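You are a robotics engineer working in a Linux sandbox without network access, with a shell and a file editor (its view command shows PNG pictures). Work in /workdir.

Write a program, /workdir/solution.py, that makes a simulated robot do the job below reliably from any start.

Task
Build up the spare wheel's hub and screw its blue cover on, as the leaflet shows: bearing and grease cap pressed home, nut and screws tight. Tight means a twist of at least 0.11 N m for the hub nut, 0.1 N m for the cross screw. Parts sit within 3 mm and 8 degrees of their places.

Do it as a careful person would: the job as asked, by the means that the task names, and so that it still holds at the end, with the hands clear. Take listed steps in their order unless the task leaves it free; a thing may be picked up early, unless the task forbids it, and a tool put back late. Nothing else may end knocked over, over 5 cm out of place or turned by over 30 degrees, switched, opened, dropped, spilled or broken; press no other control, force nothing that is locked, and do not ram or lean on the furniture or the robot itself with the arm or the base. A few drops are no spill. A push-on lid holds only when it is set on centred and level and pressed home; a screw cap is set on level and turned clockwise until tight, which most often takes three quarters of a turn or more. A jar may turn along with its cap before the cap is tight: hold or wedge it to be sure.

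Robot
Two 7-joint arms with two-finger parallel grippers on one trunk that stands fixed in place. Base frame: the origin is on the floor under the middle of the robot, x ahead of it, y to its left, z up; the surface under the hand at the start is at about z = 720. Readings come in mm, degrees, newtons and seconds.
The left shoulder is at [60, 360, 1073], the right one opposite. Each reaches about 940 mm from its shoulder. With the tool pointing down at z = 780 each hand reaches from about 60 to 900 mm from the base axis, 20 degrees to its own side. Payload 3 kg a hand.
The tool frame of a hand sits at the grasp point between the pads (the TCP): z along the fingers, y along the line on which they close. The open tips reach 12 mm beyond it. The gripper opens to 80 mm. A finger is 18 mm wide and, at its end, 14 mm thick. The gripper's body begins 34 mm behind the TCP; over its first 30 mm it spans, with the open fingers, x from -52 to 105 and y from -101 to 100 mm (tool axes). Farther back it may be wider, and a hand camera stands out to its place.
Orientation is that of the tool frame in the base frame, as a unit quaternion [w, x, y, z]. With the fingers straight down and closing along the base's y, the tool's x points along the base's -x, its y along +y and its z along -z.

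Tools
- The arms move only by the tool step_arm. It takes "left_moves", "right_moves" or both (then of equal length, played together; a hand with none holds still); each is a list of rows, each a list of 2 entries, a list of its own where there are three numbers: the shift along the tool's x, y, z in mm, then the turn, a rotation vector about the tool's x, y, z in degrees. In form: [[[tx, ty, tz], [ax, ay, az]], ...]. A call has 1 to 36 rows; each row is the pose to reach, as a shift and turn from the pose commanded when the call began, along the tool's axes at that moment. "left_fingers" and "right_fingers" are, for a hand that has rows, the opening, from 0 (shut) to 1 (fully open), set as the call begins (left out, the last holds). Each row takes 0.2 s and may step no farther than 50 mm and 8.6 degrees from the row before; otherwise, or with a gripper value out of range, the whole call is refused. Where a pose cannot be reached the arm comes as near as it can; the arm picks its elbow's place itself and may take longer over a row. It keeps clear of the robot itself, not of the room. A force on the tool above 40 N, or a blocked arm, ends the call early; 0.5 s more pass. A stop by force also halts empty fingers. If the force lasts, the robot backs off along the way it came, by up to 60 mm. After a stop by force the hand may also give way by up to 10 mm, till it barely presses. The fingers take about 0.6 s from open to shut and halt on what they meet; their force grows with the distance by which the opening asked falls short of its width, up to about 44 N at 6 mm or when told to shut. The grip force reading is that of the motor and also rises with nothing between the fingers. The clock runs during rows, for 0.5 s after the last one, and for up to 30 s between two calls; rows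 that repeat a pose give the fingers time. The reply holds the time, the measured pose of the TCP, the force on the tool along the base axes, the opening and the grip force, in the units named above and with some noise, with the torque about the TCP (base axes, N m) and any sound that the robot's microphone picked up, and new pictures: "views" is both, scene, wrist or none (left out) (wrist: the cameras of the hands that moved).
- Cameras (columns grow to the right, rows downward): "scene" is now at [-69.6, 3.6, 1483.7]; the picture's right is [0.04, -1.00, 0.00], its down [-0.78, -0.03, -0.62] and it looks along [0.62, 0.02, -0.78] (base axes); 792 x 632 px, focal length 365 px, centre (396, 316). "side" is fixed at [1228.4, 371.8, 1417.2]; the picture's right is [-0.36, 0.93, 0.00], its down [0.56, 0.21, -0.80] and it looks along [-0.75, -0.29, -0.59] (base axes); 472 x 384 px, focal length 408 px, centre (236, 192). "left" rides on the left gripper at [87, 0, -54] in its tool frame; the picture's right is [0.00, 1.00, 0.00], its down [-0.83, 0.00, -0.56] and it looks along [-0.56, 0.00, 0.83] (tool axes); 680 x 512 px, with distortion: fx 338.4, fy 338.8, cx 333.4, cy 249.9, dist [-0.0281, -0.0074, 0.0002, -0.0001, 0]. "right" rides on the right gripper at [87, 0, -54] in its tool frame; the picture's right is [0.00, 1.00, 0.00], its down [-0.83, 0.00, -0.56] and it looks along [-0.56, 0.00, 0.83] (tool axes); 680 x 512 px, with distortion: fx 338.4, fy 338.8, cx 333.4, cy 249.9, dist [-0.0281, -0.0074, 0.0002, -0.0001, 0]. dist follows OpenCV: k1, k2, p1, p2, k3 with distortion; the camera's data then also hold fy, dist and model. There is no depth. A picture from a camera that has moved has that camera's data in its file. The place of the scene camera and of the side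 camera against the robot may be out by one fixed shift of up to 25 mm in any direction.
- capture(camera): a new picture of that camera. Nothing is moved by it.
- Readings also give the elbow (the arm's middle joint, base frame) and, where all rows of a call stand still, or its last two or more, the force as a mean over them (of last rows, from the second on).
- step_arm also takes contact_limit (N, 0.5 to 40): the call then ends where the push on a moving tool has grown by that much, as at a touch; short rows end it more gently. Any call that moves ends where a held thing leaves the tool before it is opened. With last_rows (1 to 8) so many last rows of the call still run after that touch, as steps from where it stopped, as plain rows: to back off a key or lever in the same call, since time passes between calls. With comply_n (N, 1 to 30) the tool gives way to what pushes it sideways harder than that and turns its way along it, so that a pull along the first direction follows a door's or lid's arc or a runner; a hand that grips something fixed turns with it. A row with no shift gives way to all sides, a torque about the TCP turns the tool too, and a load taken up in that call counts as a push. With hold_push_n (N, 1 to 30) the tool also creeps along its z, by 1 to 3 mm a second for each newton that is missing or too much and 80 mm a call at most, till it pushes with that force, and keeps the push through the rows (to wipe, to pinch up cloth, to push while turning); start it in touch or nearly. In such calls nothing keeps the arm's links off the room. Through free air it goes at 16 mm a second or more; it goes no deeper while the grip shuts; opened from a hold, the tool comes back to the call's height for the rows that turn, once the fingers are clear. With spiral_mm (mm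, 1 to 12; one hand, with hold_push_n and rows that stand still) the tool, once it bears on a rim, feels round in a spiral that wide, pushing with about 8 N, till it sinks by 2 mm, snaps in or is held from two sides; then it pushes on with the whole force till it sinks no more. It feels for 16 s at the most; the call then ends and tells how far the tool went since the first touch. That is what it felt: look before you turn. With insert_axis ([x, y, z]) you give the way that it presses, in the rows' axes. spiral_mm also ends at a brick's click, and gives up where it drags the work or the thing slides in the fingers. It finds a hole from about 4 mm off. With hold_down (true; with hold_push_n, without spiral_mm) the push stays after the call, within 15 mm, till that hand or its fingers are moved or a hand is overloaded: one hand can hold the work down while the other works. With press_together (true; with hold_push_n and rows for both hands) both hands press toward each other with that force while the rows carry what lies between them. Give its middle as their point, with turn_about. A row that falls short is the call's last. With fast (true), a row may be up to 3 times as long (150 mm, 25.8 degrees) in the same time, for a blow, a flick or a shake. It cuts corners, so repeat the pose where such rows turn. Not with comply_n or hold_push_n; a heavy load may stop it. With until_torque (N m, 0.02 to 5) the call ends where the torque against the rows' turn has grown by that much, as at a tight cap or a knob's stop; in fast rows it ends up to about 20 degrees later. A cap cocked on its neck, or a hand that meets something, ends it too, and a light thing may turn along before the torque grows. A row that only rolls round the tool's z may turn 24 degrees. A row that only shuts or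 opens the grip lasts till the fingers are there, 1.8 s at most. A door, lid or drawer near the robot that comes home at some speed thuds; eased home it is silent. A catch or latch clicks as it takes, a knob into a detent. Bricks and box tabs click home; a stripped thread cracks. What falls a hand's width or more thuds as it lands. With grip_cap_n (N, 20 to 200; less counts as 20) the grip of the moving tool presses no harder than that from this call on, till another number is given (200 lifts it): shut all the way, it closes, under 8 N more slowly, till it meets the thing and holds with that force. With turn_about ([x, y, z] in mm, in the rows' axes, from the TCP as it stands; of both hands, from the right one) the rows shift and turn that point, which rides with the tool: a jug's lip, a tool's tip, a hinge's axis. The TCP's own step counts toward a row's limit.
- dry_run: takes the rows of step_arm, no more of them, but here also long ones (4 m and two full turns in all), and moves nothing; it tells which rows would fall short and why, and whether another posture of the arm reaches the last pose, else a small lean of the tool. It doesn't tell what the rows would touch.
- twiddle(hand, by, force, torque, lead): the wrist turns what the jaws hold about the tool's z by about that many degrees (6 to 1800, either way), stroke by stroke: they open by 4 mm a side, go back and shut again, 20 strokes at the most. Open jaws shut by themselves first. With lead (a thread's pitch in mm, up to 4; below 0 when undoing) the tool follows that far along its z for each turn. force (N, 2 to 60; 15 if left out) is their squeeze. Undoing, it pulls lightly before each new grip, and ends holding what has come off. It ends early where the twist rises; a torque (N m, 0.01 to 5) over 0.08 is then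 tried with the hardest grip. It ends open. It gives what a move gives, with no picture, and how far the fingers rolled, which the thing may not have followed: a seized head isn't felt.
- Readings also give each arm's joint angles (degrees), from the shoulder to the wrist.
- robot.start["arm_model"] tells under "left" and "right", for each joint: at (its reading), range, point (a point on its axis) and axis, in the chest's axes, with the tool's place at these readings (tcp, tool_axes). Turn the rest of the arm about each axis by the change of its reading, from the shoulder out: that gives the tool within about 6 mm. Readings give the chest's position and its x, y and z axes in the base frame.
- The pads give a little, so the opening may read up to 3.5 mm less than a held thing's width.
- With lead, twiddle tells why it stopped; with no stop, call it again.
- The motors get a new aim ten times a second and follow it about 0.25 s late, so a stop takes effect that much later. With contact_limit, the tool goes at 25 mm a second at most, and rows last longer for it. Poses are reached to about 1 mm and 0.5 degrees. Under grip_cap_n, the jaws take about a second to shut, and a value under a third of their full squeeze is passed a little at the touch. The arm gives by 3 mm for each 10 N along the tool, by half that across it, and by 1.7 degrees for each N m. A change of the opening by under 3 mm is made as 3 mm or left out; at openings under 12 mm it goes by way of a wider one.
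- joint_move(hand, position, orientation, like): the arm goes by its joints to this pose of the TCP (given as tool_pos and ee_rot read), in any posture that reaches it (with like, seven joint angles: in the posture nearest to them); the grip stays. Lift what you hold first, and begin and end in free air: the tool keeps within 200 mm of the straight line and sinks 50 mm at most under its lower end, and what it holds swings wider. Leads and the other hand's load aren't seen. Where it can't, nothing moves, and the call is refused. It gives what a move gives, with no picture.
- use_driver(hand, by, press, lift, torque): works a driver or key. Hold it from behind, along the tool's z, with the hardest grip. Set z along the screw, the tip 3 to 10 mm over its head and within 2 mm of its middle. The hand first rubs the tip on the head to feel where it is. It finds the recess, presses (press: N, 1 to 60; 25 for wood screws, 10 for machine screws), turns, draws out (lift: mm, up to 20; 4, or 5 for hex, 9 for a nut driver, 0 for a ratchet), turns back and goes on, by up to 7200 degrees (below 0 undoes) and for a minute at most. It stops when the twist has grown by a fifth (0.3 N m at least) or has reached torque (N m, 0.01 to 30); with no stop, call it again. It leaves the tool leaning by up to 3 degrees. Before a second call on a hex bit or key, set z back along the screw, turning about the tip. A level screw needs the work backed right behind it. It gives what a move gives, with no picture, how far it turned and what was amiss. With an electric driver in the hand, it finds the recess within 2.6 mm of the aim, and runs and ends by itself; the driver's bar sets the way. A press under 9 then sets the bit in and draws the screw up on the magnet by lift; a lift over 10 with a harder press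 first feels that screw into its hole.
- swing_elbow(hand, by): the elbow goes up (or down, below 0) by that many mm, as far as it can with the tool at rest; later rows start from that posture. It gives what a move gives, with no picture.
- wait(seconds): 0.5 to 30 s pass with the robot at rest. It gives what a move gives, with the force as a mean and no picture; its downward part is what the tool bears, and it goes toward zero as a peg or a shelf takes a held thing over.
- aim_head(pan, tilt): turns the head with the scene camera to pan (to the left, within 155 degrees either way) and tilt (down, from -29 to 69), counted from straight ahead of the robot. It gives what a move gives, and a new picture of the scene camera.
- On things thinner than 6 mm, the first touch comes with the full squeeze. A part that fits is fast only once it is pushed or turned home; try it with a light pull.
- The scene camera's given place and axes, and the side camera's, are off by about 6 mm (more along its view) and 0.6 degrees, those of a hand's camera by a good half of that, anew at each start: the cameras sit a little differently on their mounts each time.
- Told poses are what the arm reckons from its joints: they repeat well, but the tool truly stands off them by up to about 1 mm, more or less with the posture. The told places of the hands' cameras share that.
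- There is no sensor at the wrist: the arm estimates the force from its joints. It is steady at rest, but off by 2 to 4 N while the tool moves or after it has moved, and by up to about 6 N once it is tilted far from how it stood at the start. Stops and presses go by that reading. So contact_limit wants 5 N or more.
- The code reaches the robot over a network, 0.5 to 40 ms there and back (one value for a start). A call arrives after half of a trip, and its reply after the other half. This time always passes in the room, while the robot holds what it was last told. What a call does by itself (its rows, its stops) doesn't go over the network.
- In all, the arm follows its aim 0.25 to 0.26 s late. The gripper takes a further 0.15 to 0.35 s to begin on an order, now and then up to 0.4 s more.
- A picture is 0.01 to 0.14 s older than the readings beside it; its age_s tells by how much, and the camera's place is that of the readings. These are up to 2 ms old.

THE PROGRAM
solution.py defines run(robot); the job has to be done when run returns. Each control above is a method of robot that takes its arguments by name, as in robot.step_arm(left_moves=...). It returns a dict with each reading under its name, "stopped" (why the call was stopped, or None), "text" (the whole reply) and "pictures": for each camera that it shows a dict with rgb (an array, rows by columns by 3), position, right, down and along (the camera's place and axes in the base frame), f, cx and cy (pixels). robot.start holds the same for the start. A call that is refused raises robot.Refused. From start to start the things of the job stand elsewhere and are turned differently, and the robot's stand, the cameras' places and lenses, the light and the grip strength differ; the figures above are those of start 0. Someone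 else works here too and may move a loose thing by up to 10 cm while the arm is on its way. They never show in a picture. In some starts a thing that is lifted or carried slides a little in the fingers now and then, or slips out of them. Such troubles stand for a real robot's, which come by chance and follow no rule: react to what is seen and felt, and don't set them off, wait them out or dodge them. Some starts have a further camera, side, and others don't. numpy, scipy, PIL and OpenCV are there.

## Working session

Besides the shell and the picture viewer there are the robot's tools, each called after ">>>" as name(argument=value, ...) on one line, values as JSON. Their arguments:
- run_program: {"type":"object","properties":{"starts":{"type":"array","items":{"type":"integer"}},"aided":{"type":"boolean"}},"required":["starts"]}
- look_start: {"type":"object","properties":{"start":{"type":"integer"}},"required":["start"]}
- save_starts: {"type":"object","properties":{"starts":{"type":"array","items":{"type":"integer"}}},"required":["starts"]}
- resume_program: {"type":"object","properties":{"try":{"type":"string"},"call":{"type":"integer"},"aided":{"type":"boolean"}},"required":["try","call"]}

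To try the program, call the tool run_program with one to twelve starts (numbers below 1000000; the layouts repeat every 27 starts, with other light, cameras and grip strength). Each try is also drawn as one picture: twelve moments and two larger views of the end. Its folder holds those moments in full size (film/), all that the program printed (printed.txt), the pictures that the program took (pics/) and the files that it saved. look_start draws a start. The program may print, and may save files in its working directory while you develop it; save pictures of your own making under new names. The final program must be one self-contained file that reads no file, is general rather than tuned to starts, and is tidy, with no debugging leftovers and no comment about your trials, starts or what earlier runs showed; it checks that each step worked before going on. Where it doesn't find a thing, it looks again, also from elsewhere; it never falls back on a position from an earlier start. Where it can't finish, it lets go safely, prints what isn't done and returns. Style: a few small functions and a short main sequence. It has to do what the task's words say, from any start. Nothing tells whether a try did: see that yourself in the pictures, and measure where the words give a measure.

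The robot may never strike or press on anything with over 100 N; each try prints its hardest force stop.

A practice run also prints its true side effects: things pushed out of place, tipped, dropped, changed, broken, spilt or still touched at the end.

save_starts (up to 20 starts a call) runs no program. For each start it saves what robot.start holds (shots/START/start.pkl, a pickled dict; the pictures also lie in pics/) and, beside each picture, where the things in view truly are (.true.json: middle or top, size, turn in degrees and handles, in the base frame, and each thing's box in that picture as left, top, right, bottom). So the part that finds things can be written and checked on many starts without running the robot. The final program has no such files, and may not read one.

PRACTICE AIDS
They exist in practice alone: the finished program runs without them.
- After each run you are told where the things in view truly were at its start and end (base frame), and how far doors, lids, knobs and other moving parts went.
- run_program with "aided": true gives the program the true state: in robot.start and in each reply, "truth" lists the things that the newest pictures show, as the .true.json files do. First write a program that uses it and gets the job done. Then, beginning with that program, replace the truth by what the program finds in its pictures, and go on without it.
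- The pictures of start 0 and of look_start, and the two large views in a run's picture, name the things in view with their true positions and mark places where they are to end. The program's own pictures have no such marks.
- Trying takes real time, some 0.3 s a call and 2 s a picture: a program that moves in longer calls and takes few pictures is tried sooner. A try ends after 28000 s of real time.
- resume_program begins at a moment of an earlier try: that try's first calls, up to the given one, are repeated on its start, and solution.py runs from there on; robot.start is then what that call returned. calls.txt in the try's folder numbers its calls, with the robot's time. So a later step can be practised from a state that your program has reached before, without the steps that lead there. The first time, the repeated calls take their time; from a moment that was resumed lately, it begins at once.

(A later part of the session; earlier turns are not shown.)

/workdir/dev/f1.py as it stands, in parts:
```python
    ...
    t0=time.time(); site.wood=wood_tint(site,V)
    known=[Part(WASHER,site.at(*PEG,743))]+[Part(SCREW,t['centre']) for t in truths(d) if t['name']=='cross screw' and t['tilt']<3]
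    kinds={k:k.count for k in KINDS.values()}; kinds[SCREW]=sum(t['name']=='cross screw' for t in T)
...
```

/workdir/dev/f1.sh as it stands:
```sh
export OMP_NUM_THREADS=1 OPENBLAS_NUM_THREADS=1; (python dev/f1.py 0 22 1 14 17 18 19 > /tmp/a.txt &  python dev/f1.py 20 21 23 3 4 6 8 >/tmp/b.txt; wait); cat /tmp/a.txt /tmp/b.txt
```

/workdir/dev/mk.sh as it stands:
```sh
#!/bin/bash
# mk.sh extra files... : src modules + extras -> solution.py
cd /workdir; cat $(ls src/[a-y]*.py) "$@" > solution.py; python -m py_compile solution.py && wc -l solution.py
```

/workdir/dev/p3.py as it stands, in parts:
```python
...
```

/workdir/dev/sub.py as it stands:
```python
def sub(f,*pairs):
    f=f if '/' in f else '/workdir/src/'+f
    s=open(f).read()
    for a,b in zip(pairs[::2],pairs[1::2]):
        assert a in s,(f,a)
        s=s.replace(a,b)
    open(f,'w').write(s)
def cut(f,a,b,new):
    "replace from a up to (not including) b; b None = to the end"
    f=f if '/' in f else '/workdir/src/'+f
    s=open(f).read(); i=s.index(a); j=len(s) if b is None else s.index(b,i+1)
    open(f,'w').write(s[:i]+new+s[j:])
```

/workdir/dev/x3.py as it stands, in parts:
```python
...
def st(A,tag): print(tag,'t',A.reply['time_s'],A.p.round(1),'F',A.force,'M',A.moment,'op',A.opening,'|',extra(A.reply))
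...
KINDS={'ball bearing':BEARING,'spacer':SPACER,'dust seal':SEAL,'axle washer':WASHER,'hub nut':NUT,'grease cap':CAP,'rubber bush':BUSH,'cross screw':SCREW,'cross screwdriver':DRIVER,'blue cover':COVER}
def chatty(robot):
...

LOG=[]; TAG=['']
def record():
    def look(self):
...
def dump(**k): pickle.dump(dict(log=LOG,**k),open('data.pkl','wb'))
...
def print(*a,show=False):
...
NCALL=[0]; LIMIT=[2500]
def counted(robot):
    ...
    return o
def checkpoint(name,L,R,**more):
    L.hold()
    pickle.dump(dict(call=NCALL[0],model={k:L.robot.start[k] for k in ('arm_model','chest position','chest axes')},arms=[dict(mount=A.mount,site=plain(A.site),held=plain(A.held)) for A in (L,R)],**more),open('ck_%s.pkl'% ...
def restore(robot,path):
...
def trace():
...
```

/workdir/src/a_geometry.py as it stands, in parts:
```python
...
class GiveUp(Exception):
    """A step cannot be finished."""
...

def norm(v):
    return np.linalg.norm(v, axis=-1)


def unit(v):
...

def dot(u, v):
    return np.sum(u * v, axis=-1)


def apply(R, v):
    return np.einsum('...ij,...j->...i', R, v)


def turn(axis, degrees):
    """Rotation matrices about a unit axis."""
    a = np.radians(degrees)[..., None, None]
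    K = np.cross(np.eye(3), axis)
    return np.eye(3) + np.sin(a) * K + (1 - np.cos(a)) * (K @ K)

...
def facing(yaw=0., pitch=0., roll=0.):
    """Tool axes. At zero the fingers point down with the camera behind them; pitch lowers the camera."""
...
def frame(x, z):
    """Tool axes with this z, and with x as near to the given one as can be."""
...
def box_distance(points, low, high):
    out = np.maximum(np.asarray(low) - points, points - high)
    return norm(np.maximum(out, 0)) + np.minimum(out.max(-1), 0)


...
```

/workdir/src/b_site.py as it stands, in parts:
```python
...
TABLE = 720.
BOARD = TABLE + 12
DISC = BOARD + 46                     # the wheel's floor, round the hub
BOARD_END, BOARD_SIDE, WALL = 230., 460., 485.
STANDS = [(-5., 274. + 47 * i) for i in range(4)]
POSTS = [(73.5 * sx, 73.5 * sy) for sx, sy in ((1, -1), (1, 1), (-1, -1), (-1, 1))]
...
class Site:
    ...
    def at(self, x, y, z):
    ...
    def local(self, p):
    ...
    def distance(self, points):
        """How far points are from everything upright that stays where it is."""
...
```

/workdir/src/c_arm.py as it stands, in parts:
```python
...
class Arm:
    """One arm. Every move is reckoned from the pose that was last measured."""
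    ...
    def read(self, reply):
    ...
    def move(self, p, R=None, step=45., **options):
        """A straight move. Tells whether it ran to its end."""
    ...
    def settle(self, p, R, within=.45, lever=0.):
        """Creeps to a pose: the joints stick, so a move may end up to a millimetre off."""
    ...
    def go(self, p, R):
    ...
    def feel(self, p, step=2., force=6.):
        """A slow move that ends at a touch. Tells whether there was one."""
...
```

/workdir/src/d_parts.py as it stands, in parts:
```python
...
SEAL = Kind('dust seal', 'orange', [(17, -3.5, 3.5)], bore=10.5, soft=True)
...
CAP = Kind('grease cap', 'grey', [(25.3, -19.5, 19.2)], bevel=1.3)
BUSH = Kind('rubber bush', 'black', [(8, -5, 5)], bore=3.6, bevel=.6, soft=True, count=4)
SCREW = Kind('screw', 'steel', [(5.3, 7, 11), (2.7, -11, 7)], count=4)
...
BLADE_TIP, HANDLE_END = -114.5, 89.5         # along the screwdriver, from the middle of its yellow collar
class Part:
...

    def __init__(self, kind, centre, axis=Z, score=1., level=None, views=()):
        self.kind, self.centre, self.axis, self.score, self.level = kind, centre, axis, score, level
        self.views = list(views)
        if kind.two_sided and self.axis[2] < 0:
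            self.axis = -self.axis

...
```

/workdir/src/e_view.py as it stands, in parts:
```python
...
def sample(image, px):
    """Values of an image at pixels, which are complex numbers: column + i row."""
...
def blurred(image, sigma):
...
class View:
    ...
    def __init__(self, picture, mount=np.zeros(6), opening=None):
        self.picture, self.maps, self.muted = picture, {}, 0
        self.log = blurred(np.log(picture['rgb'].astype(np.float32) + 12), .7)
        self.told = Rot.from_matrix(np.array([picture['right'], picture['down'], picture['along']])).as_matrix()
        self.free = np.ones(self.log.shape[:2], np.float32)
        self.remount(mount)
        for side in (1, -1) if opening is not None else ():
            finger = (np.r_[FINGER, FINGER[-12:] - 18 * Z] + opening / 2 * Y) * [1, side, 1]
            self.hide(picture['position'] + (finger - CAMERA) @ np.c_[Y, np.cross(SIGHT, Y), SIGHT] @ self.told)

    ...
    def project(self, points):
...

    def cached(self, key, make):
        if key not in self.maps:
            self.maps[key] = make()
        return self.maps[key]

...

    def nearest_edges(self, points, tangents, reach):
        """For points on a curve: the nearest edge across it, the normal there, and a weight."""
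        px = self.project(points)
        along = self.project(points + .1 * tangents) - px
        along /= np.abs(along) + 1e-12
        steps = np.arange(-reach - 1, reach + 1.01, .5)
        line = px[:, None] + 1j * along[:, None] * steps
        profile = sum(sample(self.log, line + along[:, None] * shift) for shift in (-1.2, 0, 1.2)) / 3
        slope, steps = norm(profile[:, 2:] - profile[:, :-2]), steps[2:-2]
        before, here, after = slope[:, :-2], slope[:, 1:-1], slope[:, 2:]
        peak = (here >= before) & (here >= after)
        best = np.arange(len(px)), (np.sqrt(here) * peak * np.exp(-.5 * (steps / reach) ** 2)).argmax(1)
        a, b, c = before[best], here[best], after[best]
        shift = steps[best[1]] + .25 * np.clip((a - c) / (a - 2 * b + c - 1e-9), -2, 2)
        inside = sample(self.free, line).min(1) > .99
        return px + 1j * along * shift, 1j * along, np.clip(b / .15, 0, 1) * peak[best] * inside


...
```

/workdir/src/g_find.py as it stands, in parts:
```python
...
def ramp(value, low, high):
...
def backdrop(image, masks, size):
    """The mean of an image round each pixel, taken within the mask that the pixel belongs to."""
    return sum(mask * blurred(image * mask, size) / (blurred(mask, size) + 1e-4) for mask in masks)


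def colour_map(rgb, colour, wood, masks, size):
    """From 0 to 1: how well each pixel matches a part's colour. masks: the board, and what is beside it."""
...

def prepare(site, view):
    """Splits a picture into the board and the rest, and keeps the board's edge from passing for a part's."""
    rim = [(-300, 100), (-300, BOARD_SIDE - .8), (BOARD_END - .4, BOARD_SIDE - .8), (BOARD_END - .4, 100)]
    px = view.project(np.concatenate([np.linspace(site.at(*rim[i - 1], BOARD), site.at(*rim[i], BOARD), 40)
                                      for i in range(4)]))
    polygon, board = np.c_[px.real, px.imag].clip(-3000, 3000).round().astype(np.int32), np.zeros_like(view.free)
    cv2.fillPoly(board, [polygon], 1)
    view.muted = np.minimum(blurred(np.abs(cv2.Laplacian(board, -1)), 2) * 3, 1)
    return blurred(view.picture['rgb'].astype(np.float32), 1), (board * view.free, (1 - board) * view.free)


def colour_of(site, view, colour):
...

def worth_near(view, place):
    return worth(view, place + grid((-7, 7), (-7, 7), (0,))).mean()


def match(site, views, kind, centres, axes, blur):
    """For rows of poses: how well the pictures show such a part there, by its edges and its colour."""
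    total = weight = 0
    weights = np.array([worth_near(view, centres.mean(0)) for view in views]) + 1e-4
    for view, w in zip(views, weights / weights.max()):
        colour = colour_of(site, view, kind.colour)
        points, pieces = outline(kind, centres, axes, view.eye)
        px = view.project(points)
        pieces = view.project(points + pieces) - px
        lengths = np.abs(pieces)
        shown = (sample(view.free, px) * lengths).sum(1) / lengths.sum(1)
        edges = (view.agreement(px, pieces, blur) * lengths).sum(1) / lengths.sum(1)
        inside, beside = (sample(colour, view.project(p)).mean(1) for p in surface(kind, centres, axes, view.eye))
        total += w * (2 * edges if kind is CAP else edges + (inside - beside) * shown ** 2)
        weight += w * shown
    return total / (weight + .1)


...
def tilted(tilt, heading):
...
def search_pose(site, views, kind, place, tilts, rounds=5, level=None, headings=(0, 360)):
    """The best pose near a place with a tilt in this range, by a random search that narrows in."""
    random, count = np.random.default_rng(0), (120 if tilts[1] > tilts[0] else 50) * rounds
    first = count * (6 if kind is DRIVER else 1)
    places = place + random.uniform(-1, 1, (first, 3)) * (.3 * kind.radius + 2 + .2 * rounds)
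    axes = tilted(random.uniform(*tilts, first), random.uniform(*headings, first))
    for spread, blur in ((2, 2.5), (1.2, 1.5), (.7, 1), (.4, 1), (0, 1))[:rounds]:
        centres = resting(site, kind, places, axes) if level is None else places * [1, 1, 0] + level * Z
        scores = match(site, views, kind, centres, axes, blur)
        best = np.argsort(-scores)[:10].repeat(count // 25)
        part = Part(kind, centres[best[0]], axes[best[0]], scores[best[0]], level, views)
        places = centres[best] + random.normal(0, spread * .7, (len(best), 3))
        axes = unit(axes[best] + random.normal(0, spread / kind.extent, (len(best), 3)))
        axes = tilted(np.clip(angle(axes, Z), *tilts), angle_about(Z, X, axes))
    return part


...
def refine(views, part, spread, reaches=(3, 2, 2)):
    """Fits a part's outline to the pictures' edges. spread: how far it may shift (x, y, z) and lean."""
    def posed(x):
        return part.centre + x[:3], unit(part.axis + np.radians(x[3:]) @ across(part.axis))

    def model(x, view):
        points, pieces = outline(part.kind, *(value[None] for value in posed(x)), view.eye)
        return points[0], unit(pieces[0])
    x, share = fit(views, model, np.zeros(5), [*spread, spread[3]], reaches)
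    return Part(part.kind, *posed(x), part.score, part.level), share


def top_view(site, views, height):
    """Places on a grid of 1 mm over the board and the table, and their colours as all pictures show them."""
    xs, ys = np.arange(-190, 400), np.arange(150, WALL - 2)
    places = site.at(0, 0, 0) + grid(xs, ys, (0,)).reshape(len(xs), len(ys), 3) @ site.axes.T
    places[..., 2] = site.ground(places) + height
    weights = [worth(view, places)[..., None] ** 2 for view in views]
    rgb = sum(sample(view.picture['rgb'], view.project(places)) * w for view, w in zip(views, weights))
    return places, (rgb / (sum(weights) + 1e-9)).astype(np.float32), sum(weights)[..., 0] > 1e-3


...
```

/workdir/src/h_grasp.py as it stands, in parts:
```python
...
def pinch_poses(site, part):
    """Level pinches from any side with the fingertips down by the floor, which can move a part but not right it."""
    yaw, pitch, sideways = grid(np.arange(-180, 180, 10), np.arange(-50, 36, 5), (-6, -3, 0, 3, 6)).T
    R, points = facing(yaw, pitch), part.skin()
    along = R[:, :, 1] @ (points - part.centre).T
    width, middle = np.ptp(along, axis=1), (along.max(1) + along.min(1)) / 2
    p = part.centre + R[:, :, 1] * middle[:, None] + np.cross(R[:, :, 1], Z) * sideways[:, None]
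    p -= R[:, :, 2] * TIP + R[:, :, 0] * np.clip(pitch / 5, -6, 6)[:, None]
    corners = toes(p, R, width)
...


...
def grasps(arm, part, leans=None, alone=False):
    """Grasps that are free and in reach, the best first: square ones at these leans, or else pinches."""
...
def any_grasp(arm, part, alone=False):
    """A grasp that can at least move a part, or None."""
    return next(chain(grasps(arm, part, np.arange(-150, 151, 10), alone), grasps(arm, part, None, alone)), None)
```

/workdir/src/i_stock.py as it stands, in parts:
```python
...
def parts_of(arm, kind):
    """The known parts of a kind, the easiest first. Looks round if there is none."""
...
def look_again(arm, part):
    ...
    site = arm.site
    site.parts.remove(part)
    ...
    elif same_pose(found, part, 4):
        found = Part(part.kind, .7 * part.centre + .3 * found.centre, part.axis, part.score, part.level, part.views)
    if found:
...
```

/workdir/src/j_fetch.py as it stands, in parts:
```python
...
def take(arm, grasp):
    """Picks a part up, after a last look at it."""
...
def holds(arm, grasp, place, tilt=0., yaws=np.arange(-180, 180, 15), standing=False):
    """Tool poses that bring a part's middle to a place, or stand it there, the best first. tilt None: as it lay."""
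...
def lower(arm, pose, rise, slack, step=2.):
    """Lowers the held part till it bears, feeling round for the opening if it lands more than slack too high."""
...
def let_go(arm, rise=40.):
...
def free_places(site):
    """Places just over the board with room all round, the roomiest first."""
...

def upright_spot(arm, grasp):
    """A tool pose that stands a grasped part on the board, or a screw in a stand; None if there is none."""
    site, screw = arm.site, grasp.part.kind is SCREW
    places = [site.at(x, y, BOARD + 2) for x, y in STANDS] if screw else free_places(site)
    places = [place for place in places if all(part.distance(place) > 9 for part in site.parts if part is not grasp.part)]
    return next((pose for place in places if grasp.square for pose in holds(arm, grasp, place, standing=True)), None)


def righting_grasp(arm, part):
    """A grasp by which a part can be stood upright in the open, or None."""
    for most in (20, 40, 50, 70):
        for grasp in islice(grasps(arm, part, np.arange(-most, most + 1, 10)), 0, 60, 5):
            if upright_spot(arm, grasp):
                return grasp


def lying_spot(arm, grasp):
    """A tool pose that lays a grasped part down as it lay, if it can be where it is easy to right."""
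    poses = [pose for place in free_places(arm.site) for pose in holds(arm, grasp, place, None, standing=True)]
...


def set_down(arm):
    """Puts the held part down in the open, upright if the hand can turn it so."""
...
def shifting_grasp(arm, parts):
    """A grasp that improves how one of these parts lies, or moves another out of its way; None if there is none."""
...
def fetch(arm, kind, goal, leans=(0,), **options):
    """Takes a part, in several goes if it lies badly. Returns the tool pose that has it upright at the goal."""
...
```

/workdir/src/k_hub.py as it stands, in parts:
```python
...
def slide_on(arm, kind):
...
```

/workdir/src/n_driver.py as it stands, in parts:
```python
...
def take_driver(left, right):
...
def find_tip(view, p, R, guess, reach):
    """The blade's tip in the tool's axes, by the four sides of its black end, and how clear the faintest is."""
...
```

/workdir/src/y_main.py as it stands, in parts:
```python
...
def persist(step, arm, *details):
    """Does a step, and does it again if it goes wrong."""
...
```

```bash
cd /workdir; cat > /tmp/ed.py <<'EOF'
exec(open('/workdir/dev/sub.py').read())
sub('h_grasp.py',"np.arange(-50, 36, 5), (-6","np.r_[-50:31:5, 33.5], (-6")
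sub('h_grasp.py',"np.arange(-150, 151, 10)","np.arange(-150, 151, 5)")
cut('j_fetch.py','def upright_spot(','def lying_spot(','''def upright_spot(arm, grasp):
    """A tool pose that stands a grasped part on the board, or a screw in a stand; None if there is none."""
    site, screw = arm.site, grasp.part.kind is SCREW
    places = [site.at(x, y, BOARD + 2) for x, y in STANDS] if screw else free_places(site)
    places = [place for place in places if all(part.distance(place) > 9 for part in site.parts if part is not grasp.part)]
    tilts = () if not grasp.square else (0,) if screw else (0, 15, 30)
    return next((pose for tilt in tilts for place in places for pose in holds(arm, grasp, place, tilt, standing=True)), None)


def righting_grasp(arm, part):
    """A grasp by which a part can be stood upright in the open, or None."""
    for leans in (np.r_[-35:51:5], np.r_[-45:56:5] if part.kind is SCREW else np.r_[-60:76:5]):
        for grasp in islice(grasps(arm, part, leans), 0, 20, 4):
            if upright_spot(arm, grasp):
                return grasp


''')
EOF
python /tmp/ed.py
export OMP_NUM_THREADS=1 OPENBLAS_NUM_THREADS=1; (python dev/p3.py "[(90,330),(-50,350),(0,245),(80,410),(80,430),(80,445),(80,456)]" > /tmp/a.txt 2>&1 & python dev/p3.py "[(244,356),(270,420),(270,440),(260,455),(260,465),(260,470),(275,470),(-86,451)]" >/tmp/b.txt 2>&1; wait); cat /tmp/a.txt /tmp/b.txt
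```

```text
90 330 RRRRRRRRssRR RRsR R 7s
-50 350 RRsssRRRRssR RRRR R 13s
0 245 pppRRppp-s-p p-R- - 24s
80 410 ppssspppRRRp psss R 30s
80 430 ppssspppRRRp ppsp R 35s
80 445 pppsppppRRRp ppsp R 40s
80 456 pppppppppRpp ppsp R 43s
244 356 ssppppRpppps sppp R 8s
270 420 ppssspppRRsp ppsp R 13s
270 440 pppsppppsRpp ppsp R 18s
260 455 -pppp---pRpp ppsp R 21s
260 465 pp------pRpp ppsp p 22s
260 470 --------pRpp pppp p 24s
275 470 -------ppRpp pppp p 25s
-86 451 pppsppppRRRp ppsp R 30s
```

```bash
cd /workdir; cat > src/o_rake.py <<'EOF'


# ---------------------------------------------------------------- parts that the fingers cannot reach

LANE = WALL - 7.5                             # where the blade's tip runs in the gap between the board and the wall


def tip_of(arm):
    return arm.held.offset + BLADE_TIP * arm.held.axis


def set_tip(arm, tip):
    arm.held.axis = -unit(tip)
    arm.held.offset = tip - BLADE_TIP * arm.held.axis


def measure_tip(arm):
    """Finds the held driver's length by touching the board, and its tip in a picture."""
    place, R, tip = free_places(arm.site)[0] * [1, 1, 0] + BOARD * Z, facing(0), tip_of(arm)
    arm.go(place + 25 * Z - R @ tip, R)
    arm.move(place + 6 * Z - R @ tip, R, step=10)
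    if arm.feel(place - 6 * Z - R @ tip, step=1):
        st(arm, 'tip touch')
        tip[2] = arm.p[2] - BOARD + .3
    arm.move(arm.p + 12 * Z)
    found, clear = find_tip(arm.look(), arm.p, arm.R, tip, 7)
    print('  tip', found, clear)
    set_tip(arm, found if clear > 0 else tip)


def blade_points(tip, way):
    return tip[..., None, :] - np.arange(2., 100, 3)[:, None] * way[..., None, :]


def blade_clearance(parts, tips, way):
    blade = blade_points(tips, way)
    return np.min([part.distance(blade).min(-1) for part in parts] + [np.full(blade.shape[:-2], 50.)], axis=0) - 2.5


def in_gap(site, part):
    x, y, _ = site.local(part.centre)
    return x < BOARD_END + 8 and y > BOARD_SIDE


def gap_stroke(site, part):
    """Tip places and blade directions that sweep a part along the gap and out at the board's end."""
    x, straight = site.local(part.centre)[0], site.axes @ tilted(132, 90)
    while blade_clearance(site.parts, site.at(x, LANE, TABLE + 1.5), straight) < 4 and x > -200:
        x -= 3
    stations = [(x, LANE, 90), (max(x, 150), LANE, 90), (BOARD_END + 10, LANE, 70), (BOARD_END + 20, LANE, 55),
                (BOARD_END + 50, LANE - 20, 55)]
    return [(site.at(x, y, TABLE + 1.5), site.axes @ tilted(132, heading)) for x, y, heading in stations]


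def blade_pose(arm, tip, way):
    R = frame(Z, way)
    return tip - R @ tip_of(arm), R


def stroke(arm, stations):
    """Sets the blade in at the first station and moves it through the others, till something resists."""
    p, R = blade_pose(arm, *stations[0])
    arm.go(p + 45 * Z, R)
    arm.move(p + 15 * Z, R, step=15)
    arm.settle(p + 15 * Z, R, .5, lever=180)
    free = not arm.feel(p, force=7)
    for tip, way in stations[1:]:
        p0,R0=blade_pose(arm, tip, way); n=int(norm(p0-arm.p)/45)+1; a=arm.p+arm.R@tip_of(arm); w=arm.R[:,2]
        for i in range(n):
            free = free and arm.move(*blade_pose(arm, a+(tip-a)*(i+1)/n, unit(w+(way-w)*(i+1)/n)), step=5, contact_limit=8)
            watch(arm)
            if not free: break
        if not free: break
    arm.move(arm.p - 3 * arm.site.axes[:, 0] + 45 * Z, step=15)


def rake_out(arm):
    site = arm.site
    take_driver(arm, arm.other)
    measure_tip(arm)
    for part in sorted([part for part in site.parts if in_gap(site, part)], key=lambda part: -part.centre[0]):
        print('RAKE', part.kind.name, site.local(part.centre).round(), part.tilt)
        stations = gap_stroke(site, part)
        site.parts.remove(part)
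        stroke(arm, stations)
    raise GiveUp('raked')
EOF
cat > dev/e14.py <<'EOF'
FROM=None
def watch(A):
    TAG[0]='rake'; A.look(); T=LOG[-1]['truth']; TAG[0]='other'; S=A.site
    print('   tip',S.local(A.p+A.R@tip_of(A)).round(1),'F',A.force,str(A.stopped)[:40],' '.join('%s(%d,%d,%d|%d,%d)'%(t['name'].split()[-1][:4],*(S.local(np.array(t['centre']))-[0,0,700]).round(),t['tilt'],t['yaw']) for t in T if t['name'] in KINDS and S.local(np.array(t['centre']))[1]>425))
def dump_in(arm,kind,i):
    site=arm.site
    lower(arm,fetch(arm,kind,site.at(*POSTS[i],DISC+38),leans=(-20,-10,0,10,20)),8,6,step=1); let_go(arm); site.unfitted[kind]-=1
def run(robot):
    record(); chatty(robot); counted(robot); trace()
    if FROM: L,R,d=restore(robot,FROM); first=d['step']
    else: L,R,first=Arm(robot,'left'),Arm(robot,'right'),0
    L.other,R.other=R,L; LIMIT[0]=NCALL[0]+600
    def edge(L):
        for i in range(3):
            P=[p for p in L.site.parts if p.kind in (BUSH,SCREW) and 440<L.site.local(p.centre)[1]<460 and L.site.local(p.centre)[0]<230]
            if not P: break
            g=shifting_grasp(L,P); take(L,g); set_down(L)
    def seal(L):
        p=parts_of(L,SEAL)[0]
        if L.site.local(p.centre)[1]>430 and any_grasp(L,p): slide_on(L,SEAL)
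    S=[('wheel',measure_wheel,L,R),('seal',seal,L),('cap',slide_on,L,CAP),('edge',edge,L),('rake',rake_out,L)]
    try:
        for i,(name,*step) in list(enumerate(S))[first:]:
            TAG[0]='wheel' if i==0 else 'other'
            persist(*step); print('DONE',name,'t',L.reply['time_s'])
            checkpoint(str(i+1),L,R,step=i+1)
    except (GiveUp,Retry) as e: print('GIVEUP',name,e,show=True)
    finally: dump(left=(L.site.origin,L.site.yaw,L.mount))
EOF
sed -i "s/def checkpoint(name,L,R,\*\*more):/def checkpoint(name,L,R,**more):\n    L.site.failures=[]/" dev/x3.py
dev/mk.sh dev/x3.py dev/e14.py
```

```text
1823 solution.py
```

>>> run_program(starts=[0,1,4,6,8,9,17,18,20,21,23,24], aided=true)

```text
start 0: the simulator could not run this start; take another

start 1: the simulator could not run this start; take another

start 4: the simulator could not run this start; take another

start 6: the simulator could not run this start; take another

start 8: the simulator could not run this start; take another

start 9: the simulator could not run this start; take another

start 17: the simulator could not run this start; take another

start 18: the simulator could not run this start; take another

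start 20: the program did not end by itself; ended at 60 s after 42 calls; force stops 0; side effects: none; picture: runs/048_start20/film.png
truly, at the start (base frame, mm): spacer middle [722.0, 405.0, 737.0], turned -90.0 degrees; dust seal middle [772.0, 528.0, 730.0], turned -178.0 degrees; axle washer middle [662.0, 345.0, 743.0], turned -90.0 degrees; rubber bush middle [724.0, 535.0, 728.0], turned 0.0 degrees; rubber bush middle [485.0, 534.0, 728.0], turned -1.0 degrees; rubber bush middle [820.0, 330.0, 725.0], turned 112.0 degrees; rubber bush middle [658.0, 384.0, 737.0], turned 100.0 degrees; blue cover middle [552.0, -300.0, 772.0], turned -90.0 degrees; ball bearing middle [722.0, 345.0, 737.0], turned -90.0 degrees; hub nut middle [807.0, 401.0, 725.0], turned -28.0 degrees; grease cap middle [725.0, 468.0, 751.0], turned -101.0 degrees; cross screw middle [518.0, 533.0, 724.0], turned 106.0 degrees; cross screw middle [479.0, 420.0, 736.0], turned 73.0 degrees; cross screw middle [532.0, 386.0, 743.0], turned -90.0 degrees; cross screw middle [537.0, 312.0, 736.0], turned -51.0 degrees; spare wheel middle [537.0, 65.0, 779.0], turned -90.0 degrees
truly, at the end (base frame, mm): spacer middle [722.0, 405.0, 737.0], turned -90.0 degrees; dust seal middle [772.0, 528.0, 730.0], turned -178.0 degrees; axle washer middle [662.0, 345.0, 743.0], turned -90.0 degrees; rubber bush middle [724.0, 535.0, 728.0], turned 0.0 degrees; rubber bush middle [485.0, 534.0, 728.0], turned -1.0 degrees; rubber bush middle [820.0, 330.0, 725.0], turned 112.0 degrees; rubber bush middle [658.0, 384.0, 737.0], turned 100.0 degrees; blue cover middle [552.0, -300.0, 772.0], turned -90.0 degrees; ball bearing middle [722.0, 345.0, 737.0], turned -90.0 degrees; hub nut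 middle [807.0, 401.0, 725.0], turned -28.0 degrees; grease cap middle [725.0, 468.0, 751.0], turned -101.0 degrees; cross screw middle [518.0, 533.0, 724.0], turned 106.0 degrees; cross screw middle [479.0, 420.0, 736.0], turned 73.0 degrees; cross screw middle [532.0, 386.0, 743.0], turned -90.0 degrees; cross screw middle [537.0, 312.0, 736.0], turned -51.0 degrees; cross screwdriver middle [437.0, 390.0, 747.0], turned 90.0 degrees

start 21: the simulator could not run this start; take another

start 23: the simulator could not run this start; take another

start 24: the simulator could not run this start; take another
```

```bash
cd /workdir; ls runs | tail -14; ls runs/048_start20; tail -5 runs/048_start20/printed.txt; cat runs/048_start20/log.txt | cut -c1-300; tail -3 runs/048_start20/calls.txt | cut -c1-200; free -m; df -h /workdir | tail -1; uptime
```

```text
046_start7
047_start7
048_start0
048_start1
048_start17
048_start18
048_start20
048_start21
048_start23
048_start24
048_start4
048_start6
048_start8
048_start9
calls.txt
ck_1.pkl
film
film.png
log.txt
pics
printed.txt
solution.py
  leaflet (np.float64(-62.0), np.float64(2.0), 225.0)
DONE wheel t 22.6
CHECKPOINT 1 call 19
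  survey 8 t 46.1 screw(-5,321|0|1.06) washer(124,280|0|1.89) screwdriver(-99,311|87|1.47) cap(186,404|0|1.09) bearing(183,280|0|1.61) seal(234,462|28|1.47) nut(268,336|0|1.55) spacer(184,340|0|1.70) bush(120,319|0|1.40) screw(-58,354|80|1.29) screw(-20,467|80|1.15) bush(186,469|90|1.14) bush(282,26
DONE seal t 46.1
40 46.1 s joint_move
41 46.1 s capture
42 59.9 s step_arm
               total        used        free      shared  buff/cache   available
Mem:            3984         280        3794          13          67        3704
Swap:              0           0           0
/dev/vda        252G  2.5G   79G   3% /
 05:02:25 up  3:34,  0 users,  load average: 20.67, 22.57, 12.63
```

```bash
cd /workdir; dmesg 2>/dev/null | grep -i -E "oom|killed" | tail -5 | cut -c1-200; for k in 0 1 4 6 8 24; do echo "== $k: $(ls runs/048_start$k | tr '\n' ' ')"; tail -2 runs/048_start$k/log.txt 2>/dev/null| cut -c1-150; done; cat runs/048_start20/printed.txt | tail -3
```

```text
== 0: ck_1.pkl log.txt pics printed.txt solution.py 
DONE wheel t 21.6
CHECKPOINT 1 call 19
== 1: ck_1.pkl log.txt pics printed.txt solution.py 
DONE wheel t 22.5
CHECKPOINT 1 call 19
== 4: ck_1.pkl log.txt pics printed.txt solution.py 
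DONE wheel t 24.2
CHECKPOINT 1 call 19
== 6: ck_1.pkl log.txt pics printed.txt solution.py 
DONE wheel t 25.3
CHECKPOINT 1 call 20
== 8: ck_1.pkl log.txt pics printed.txt solution.py 
DONE wheel t 21.9
CHECKPOINT 1 call 19
== 24: ck_1.pkl log.txt pics printed.txt solution.py 
DONE wheel t 22.6
CHECKPOINT 1 call 19
```

```bash
cd /workdir; grep -n "\.views\|edge_field\|cached\|colour_of\|muted" src/*.py | cut -c1-170; cat > /tmp/ed.py <<'EOF'
exec(open('/workdir/dev/sub.py').read())
cut('e_view.py','    def cached(self','    def nearest_edges(','''    def lookup(self, key, make, px):
        """Values at pixels of a map that runs from about -1 to 1. It is made when first needed, and kept in bytes."""
        if key not in self.maps:
            self.maps[key] = (make() * 100 + 128.5).clip(0, 255).astype(np.uint8)
        return (sample(self.maps[key], px) - np.float32(128)) / 100

    def edge_field(self, blur):
        """At each pixel, the doubled direction across the edge there, of length 1 for a clear edge."""
        gx, gy = (cv2.Sobel(self.log, -1, *order, scale=1 / 8) for order in ((1, 0), (0, 1)))
        xx, xy, yy = (cv2.transform(product, np.ones((1, 3))) for product in (gx * gx, gx * gy, gy * gy))
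        field = np.dstack([xx - yy, 2 * xy]) / (xx + yy + .07 ** 2)[..., None]
        if self.board is not None:
            field *= 1 - np.minimum(blurred(np.abs(cv2.Laplacian(self.board, cv2.CV_32F)), 2) * 3, 1)[..., None]
        return blurred(field, blur)

    def agreement(self, px, tangents, blur):
        """From -1 to 1: how well the picture's edges run along these tangents."""
        field, double = self.lookup(blur, lambda: self.edge_field(blur), px), tangents * tangents
        return -(field[..., 0] * double.real + field[..., 1] * double.imag) / (np.abs(double) + 1e-9) * sample(self.free, px)

''')
sub('e_view.py',"self.picture, self.maps, self.muted = picture, {}, 0","self.picture, self.maps, self.board = picture, {}, None",
"self.free = np.ones(self.log.shape[:2], np.float32)","self.free = np.ones(self.log.shape[:2], np.uint8)")
cut('g_find.py','def prepare(','def worth_near(','''def mark_board(site, view):
    """Marks the board in a picture, so that its edge does not pass for a part's."""
    rim = [(-300, 100), (-300, BOARD_SIDE - .8), (BOARD_END - .4, BOARD_SIDE - .8), (BOARD_END - .4, 100)]
    px = view.project(np.concatenate([np.linspace(site.at(*rim[i - 1], BOARD), site.at(*rim[i], BOARD), 40)
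                                      for i in range(4)]))
    view.board = np.zeros_like(view.free)
    cv2.fillPoly(view.board, [np.c_[px.real, px.imag].clip(-3000, 3000).round().astype(np.int32)], 1)


def colour_at(site, view, colour, points):
    def make():
        masks = [(mask * view.free).astype(np.float32) for mask in (view.board, 1 - view.board)]
        return colour_map(blurred(view.picture['rgb'].astype(np.float32), 1), colour, site.wood, masks, 25)
    return view.lookup(colour, make, view.project(points))


def worth(view, points):
    """How much a picture tells about points: it should be near, steep and out of the shade."""
    sight, px = view.eye - points, view.project(points)
    light = view.lookup('light', lambda: ramp(blurred(view.log[..., 1], 5), 2.4, 4.1), px).clip(0) ** 2
    return sample(view.free, px) * light * (200 / norm(sight)) ** 2 * (sight[..., 2] / norm(sight)) ** 3


''')
sub('g_find.py',"""        colour = colour_of(site, view, kind.colour)
""","""        if view.board is None:
            mark_board(site, view)
""","(sample(colour, view.project(p)).mean(1) for p in","(colour_at(site, view, kind.colour, p).mean(1) for p in",
"scores[best[0]], level, views)","scores[best[0]], level)")
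sub('d_parts.py',", level=None, views=()):",", level=None):","        self.views = list(views)\n","")
sub('i_stock.py',"part.level, part.views)","part.level)")
sub('g_find.py',"""    weights = [worth(view, places)[..., None] ** 2 for view in views]
    rgb = sum(sample(view.picture['rgb'], view.project(places)) * w for view, w in zip(views, weights))
    return places, (rgb / (sum(weights) + 1e-9)).astype(np.float32), sum(weights)[..., 0] > 1e-3
""","""    rgb = total = 0
    for view in views:
        weight = worth(view, places)[..., None] ** 2
        rgb, total = rgb + sample(view.picture['rgb'], view.project(places)) * weight, total + weight
    return places, (rgb / (total + 1e-9)).astype(np.float32), total[..., 0] > 1e-3
""")
EOF
python /tmp/ed.py; OMP_NUM_THREADS=1 python dev/m1.py; cat > /tmp/pr.py <<'EOF'
import cProfile,pstats
cProfile.run(open('/workdir/dev/m1.py').read(),'/tmp/prof')
pstats.Stats('/tmp/prof').sort_stats('tottime').print_stats(16)
EOF
OMP_NUM_THREADS=1 python /tmp/pr.py | tail -22 | cut -c1-150
```

```text
src/d_parts.py:32:        self.views = list(views)
src/e_view.py:21:        self.picture, self.maps, self.muted = picture, {}, 0
src/e_view.py:63:    def cached(self, key, make):
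src/e_view.py:68:    def edge_field(self, blur):
src/e_view.py:72:            field = (g * g).sum(2) / ((np.abs(g) ** 2).sum(2) + .07 ** 2) * (1 - self.muted)
src/e_view.py:74:        return self.cached(('edges', blur), (lambda: blurred(self.edge_field(0), blur)) if blur else sharp)
src/e_view.py:78:        field, double = sample(self.edge_field(blur), px), tangents * tangents
src/g_find.py:53:    view.muted = np.minimum(blurred(np.abs(cv2.Laplacian(board, -1)), 2) * 3, 1)
src/g_find.py:57:def colour_of(site, view, colour):
src/g_find.py:58:    rgb, masks = view.cached('prepared', lambda: prepare(site, view))
src/g_find.py:59:    return view.cached(colour, lambda: colour_map(rgb, colour, site.wood, masks, 25))
src/g_find.py:65:    light = view.cached('light', lambda: ramp(blurred(view.log[..., 1], 5), 2.4, 4.1) ** 2)
src/g_find.py:78:        colour = colour_of(site, view, kind.colour)
src/i_stock.py:73:        found = Part(part.kind, .7 * part.centre + .3 * found.centre, part.axis, part.score, part.level, part.views)
import 79 MB 79 0.4s
load 99 MB 99 0.5s
views 6 133 MB 133 0.5s
wood 134 MB 134 0.5s
driver 198 MB 187 1.6s
parts 219 MB 193 10.8s
grease cap 226 MB 207 12.8s
bearing 226 MB 195 15.4s
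dust seal 226 MB 207 15.6s
   Ordered by: internal time
   List reduced from 2367 to 16 due to restriction <16>

   ncalls  tottime  percall  cumtime  percall filename:lineno(function)
    59481    3.360    0.000    3.360    0.000 {method 'reduce' of 'numpy.ufunc' objects}
      268    2.922    0.011    2.922    0.011 {GaussianBlur}
     9540    1.926    0.000    1.933    0.000 /workdir/src/e_view.py:34(project)
     2357    1.858    0.001    3.013    0.001 /workdir/src/a_geometry.py:83(cylinder_distance)
     1728    0.486    0.000    1.034    0.001 /workdir/src/d_parts.py:67(outline)
    13560    0.475    0.000    0.475    0.000 {remap}
     1449    0.456    0.000    2.088    0.001 /workdir/src/a_geometry.py:90(box_distance)
     4434    0.357    0.000    0.777    0.000 /workdir/src/d_parts.py:52(spokes)
     1291    0.272    0.000    0.272    0.000 /workdir/src/b_site.py:34(local)
     6583    0.241    0.000    0.585    0.000 /workdir/src/a_geometry.py:39(turn)
    23892    0.225    0.000    1.435    0.000 /workdir/src/a_geometry.py:31(dot)
      260    0.164    0.001    0.871    0.003 /workdir/src/a_geometry.py:116(inverse)
```

```bash
cd /workdir; cat > /tmp/ed.py <<'EOF'
exec(open('/workdir/dev/sub.py').read())
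cut('a_geometry.py','def norm(','def apply(','''def dot(u, v):
    return np.einsum('...i,...i->...', u, v)


def norm(v):
    return np.sqrt(dot(v, v))


def unit(v):
    return v / (norm(v)[..., None] + 1e-12)


''')
sub('a_geometry.py',"np.minimum(out.max(-1), 0)","np.minimum(np.maximum.reduce(list(np.moveaxis(out, -1, 0))), 0)")
sub('g_find.py',"""    return sum(mask * blurred(image * mask, size) / (blurred(mask, size) + 1e-4) for mask in masks)""",
"""    def mean(values, box=(int(size) * 2 + 1,) * 2):
        return cv2.blur(cv2.blur(cv2.blur(values, box), box), box)
    return sum(mask * mean(image * mask) / (mean(mask) + 1e-4) for mask in masks)""")
EOF
python /tmp/ed.py; OMP_NUM_THREADS=1 python dev/m1.py | tail -4; bash dev/f1.sh 2>&1 | cut -c1-330
```

```text
parts 219 MB 193 8.1s
grease cap 228 MB 184 9.7s
bearing 228 MB 184 11.5s
dust seal 228 MB 184 11.6s
start0/ 7s spac 1.33 | seal 1.49 | bush 1.54 | bush 1.48 | bush 1.48 | bush 1.40 | MISS:bear[284. 260. 725.]/0 | MISS:nut[166. 263. 737.]/0 | cap 1.07 | scre 1.15 | scre 1.14 ![ 0.8 -0.5  3. ] 77/90 | scre 1.23 FALSE:hub nut[-92. 308. 742.]1.05
start22 7s spac 1.59 | seal 1.45 | bush 1.59 | bush 1.10 | MISS:bush[149. 244. 737.]/0 | bush 1.45 | bear 1.20 ![-3.   0.7  0.5] 35/34 | nut 1.42 | cap 1.06 | scre 1.18 | scre 1.32 FALSE:rubber bush[-104.  331.  740.]0.58
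start1/ 7s spac 1.70 | seal 1.62 | bush 1.52 | MISS:bush[-58. 469. 724.]/0 | bush 1.24 | MISS:bush[282. 264. 724.]/0 | bear 1.68 | MISS:nut[125. 340. 736.]/0 | cap 1.11 | MISS:scre[ 86. 408. 735.]/80 | MISS:scre[131. 472. 730.]/180 FALSE:hub nut[-92. 308. 742.]1.11 FALSE:screw[-101.  334.  736.]0.95 FALSE:screw[-101.  401.  736.
start14 7s spac 1.53 | seal 1.61 | bush 1.40 | bush 1.54 | bush 1.28 | bush 1.58 | bear 0.99 | nut 1.49 | cap 1.21 | scre 1.22 | scre 1.33 | scre 1.34
start17 7s spac 1.68 | seal 1.72 | bush 1.22 | bush 1.47 | bush 1.46 | MISS:bush[275. 289. 724.]/0 | bear 1.68 | MISS:nut[263. 333. 724.]/0 | cap 1.06 | scre 1.29 | scre 1.10 FALSE:hub nut[-92. 307. 742.]1.09 FALSE:rubber bush[-110.  287.  741.]0.72
start18 7s spac 1.63 | seal 1.34 | bush 1.01 | bush 0.59 | bush 0.97 | bush 1.27 | bear 1.55 | MISS:nut[285. 332. 726.]/0 | cap 1.20 | scre 1.27 | scre 1.00 FALSE:hub nut[-92. 308. 743.]1.10
start19 7s spac 1.62 | seal 1.37 | bush 1.29 | bush 0.87 | MISS:bush[281. 308. 726.]/0 | bush 1.30 ![-0.3  0.8  2.9] 24/0 | bear 1.57 | nut 1.40 | cap 0.88 | scre 1.22 | scre 1.30 FALSE:rubber bush[-95. 235. 741.]0.63
start20 7s spac 1.59 | seal 1.54 ![-1.2 -0.6  1.2] 28/27 | bush 1.09 | MISS:bush[-54. 468. 727.]/90 | MISS:bush[281. 264. 724.]/0 | bush 1.48 | bear 1.56 | nut 1.58 | cap 1.05 ![-1.7 -0.5  0.5] 0/0 | scre 1.32 | scre 1.23 | scre 1.05 FALSE:rubber bush[297. 458. 727.]0.66 FALSE:rubber bush[-89. 289. 739.]0.60
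start21 7s spac 1.64 | seal 1.52 | bush 1.38 | bush 0.92 ![-0.5 -0.3 -1. ] 0/11 | bush 1.21 | bush 1.42 | bear 1.55 | MISS:nut[125. 339. 737.]/0 | cap 1.23 | scre 1.32 | scre 1.08 FALSE:hub nut[-109.  219.  743.]1.13
start23 7s spac 1.60 | seal 1.70 | bush 1.06 | bush 0.84 ![ 0.4  0.2 -3. ] 0/26 | bush 1.63 | bush 1.12 | bear 1.24 ![-1.8  0.3  1.4] 41/38 | MISS:nut[287. 266. 725.]/0 | cap 1.16 | scre 0.94 | scre 1.06 | scre 1.25 FALSE:hub nut[-91. 308. 742.]1.13
start3/ 7s MISS:spac[287. 306. 725.]/0 | seal 1.37 | bush 1.37 | bush 1.45 | MISS:bush[284. 247. 725.]/0 | bush 1.46 | bear 1.57 | MISS:nut[247. 298. 725.]/0 | cap 1.07 | scre 1.14 | scre 1.37 FALSE:hub nut[-100.  219.  743.]0.99 FALSE:spacer[-105.  333.  742.]0.94 FALSE:rubber bush[-54. 360. 740.]0.60
start4/ 7s spac 1.43 | seal 1.52 | bush 0.94 | bush 1.59 | bush 1.47 | bush 1.60 | bear 1.56 | MISS:nut[279. 329. 723.]/0 | cap 1.17 | scre 1.13 | scre 1.04 ![ 0.2 -0.5  1.9] 72/81 | scre 1.27 FALSE:hub nut[-91. 307. 741.]1.20
start6/ 7s spac 1.32 | seal 1.60 | bush 1.06 | bush 1.19 | MISS:bush[263. 268. 727.]/90 | MISS:bush[276. 298. 724.]/0 | bear 1.72 | nut 1.62 | cap 1.12 | scre 1.34 | scre 1.26 FALSE:rubber bush[-90. 288. 739.]0.58 FALSE:rubber bush[-110.  287.  739.]0.57
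start8/ 7s spac 1.34 | seal 1.42 | bush 1.06 | bush 1.26 | bush 1.33 | bush 1.26 | bear 1.52 | MISS:nut[222. 328. 737.]/0 | cap 0.97 | scre 1.22 | scre 1.31 | scre 1.23 FALSE:hub nut[-92. 314. 743.]0.96
```

```bash
cd /workdir; sed -i "s/known=\[Part(WASHER/known=find_driver(site,V)+[Part(WASHER/" dev/f1.py; bash dev/f1.sh 2>&1 | sed 's/ | / /g; s/\(spac\|seal\|bush\|bear\|nut\|cap\|scre\) 1\.[0-9]*//g; s/  */ /g' | cut -c1-250
```

```text
start0/ 8s MISS:bear[284. 260. 725.]/0 ![ 0.8 -0.5 3. ] 77/90 
start22 8s MISS:bush[149. 244. 737.]/0 ![-3. 0.7 0.5] 35/34 
start1/ 8s MISS:bush[-58. 469. 724.]/0 MISS:bush[282. 264. 724.]/0 scre 0.75
start14 8s bear 0.99 
start17 8s MISS:bush[275. 289. 724.]/0 
start18 8s MISS:bush[ 27. 474. 729.]/90 bush 0.97 FALSE:rubber bush[229. 181. 742.]0.77
start19 8s bush 0.86 MISS:bush[281. 308. 726.]/0 ![-0.3 0.8 2.9] 24/0 cap 0.88 
start20 8s ![-1.2 -0.6 1.2] 28/27 MISS:bush[-54. 468. 727.]/90 MISS:bush[281. 264. 724.]/0 ![-1.7 -0.5 0.5] 0/0 FALSE:rubber bush[297. 458. 727.]0.66 FALSE:rubber bush[-57. 358. 739.]0.57
start21 8s bush 0.92 ![-0.5 -0.3 -1. ] 0/11 
start23 8s bush 0.84 ![ 0.4 0.2 -3. ] 0/26 ![-1.8 0.3 1.4] 41/38 MISS:nut[287. 266. 725.]/0 scre 0.94 
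start3/ 8s MISS:spac[287. 306. 725.]/0 MISS:bush[284. 247. 725.]/0 FALSE:spacer[-82. 449. 742.]0.77 FALSE:rubber bush[-54. 360. 740.]0.60
start4/ 8s bush 0.94 ![ 0.2 -0.5 1.9] 72/81 
start6/ 8s MISS:bush[263. 268. 727.]/90 MISS:bush[276. 298. 724.]/0 FALSE:rubber bush[ 34. 384. 739.]0.56
start8/ 8s ![ 1. -2. -5.] 0/45 cap 0.97 
```

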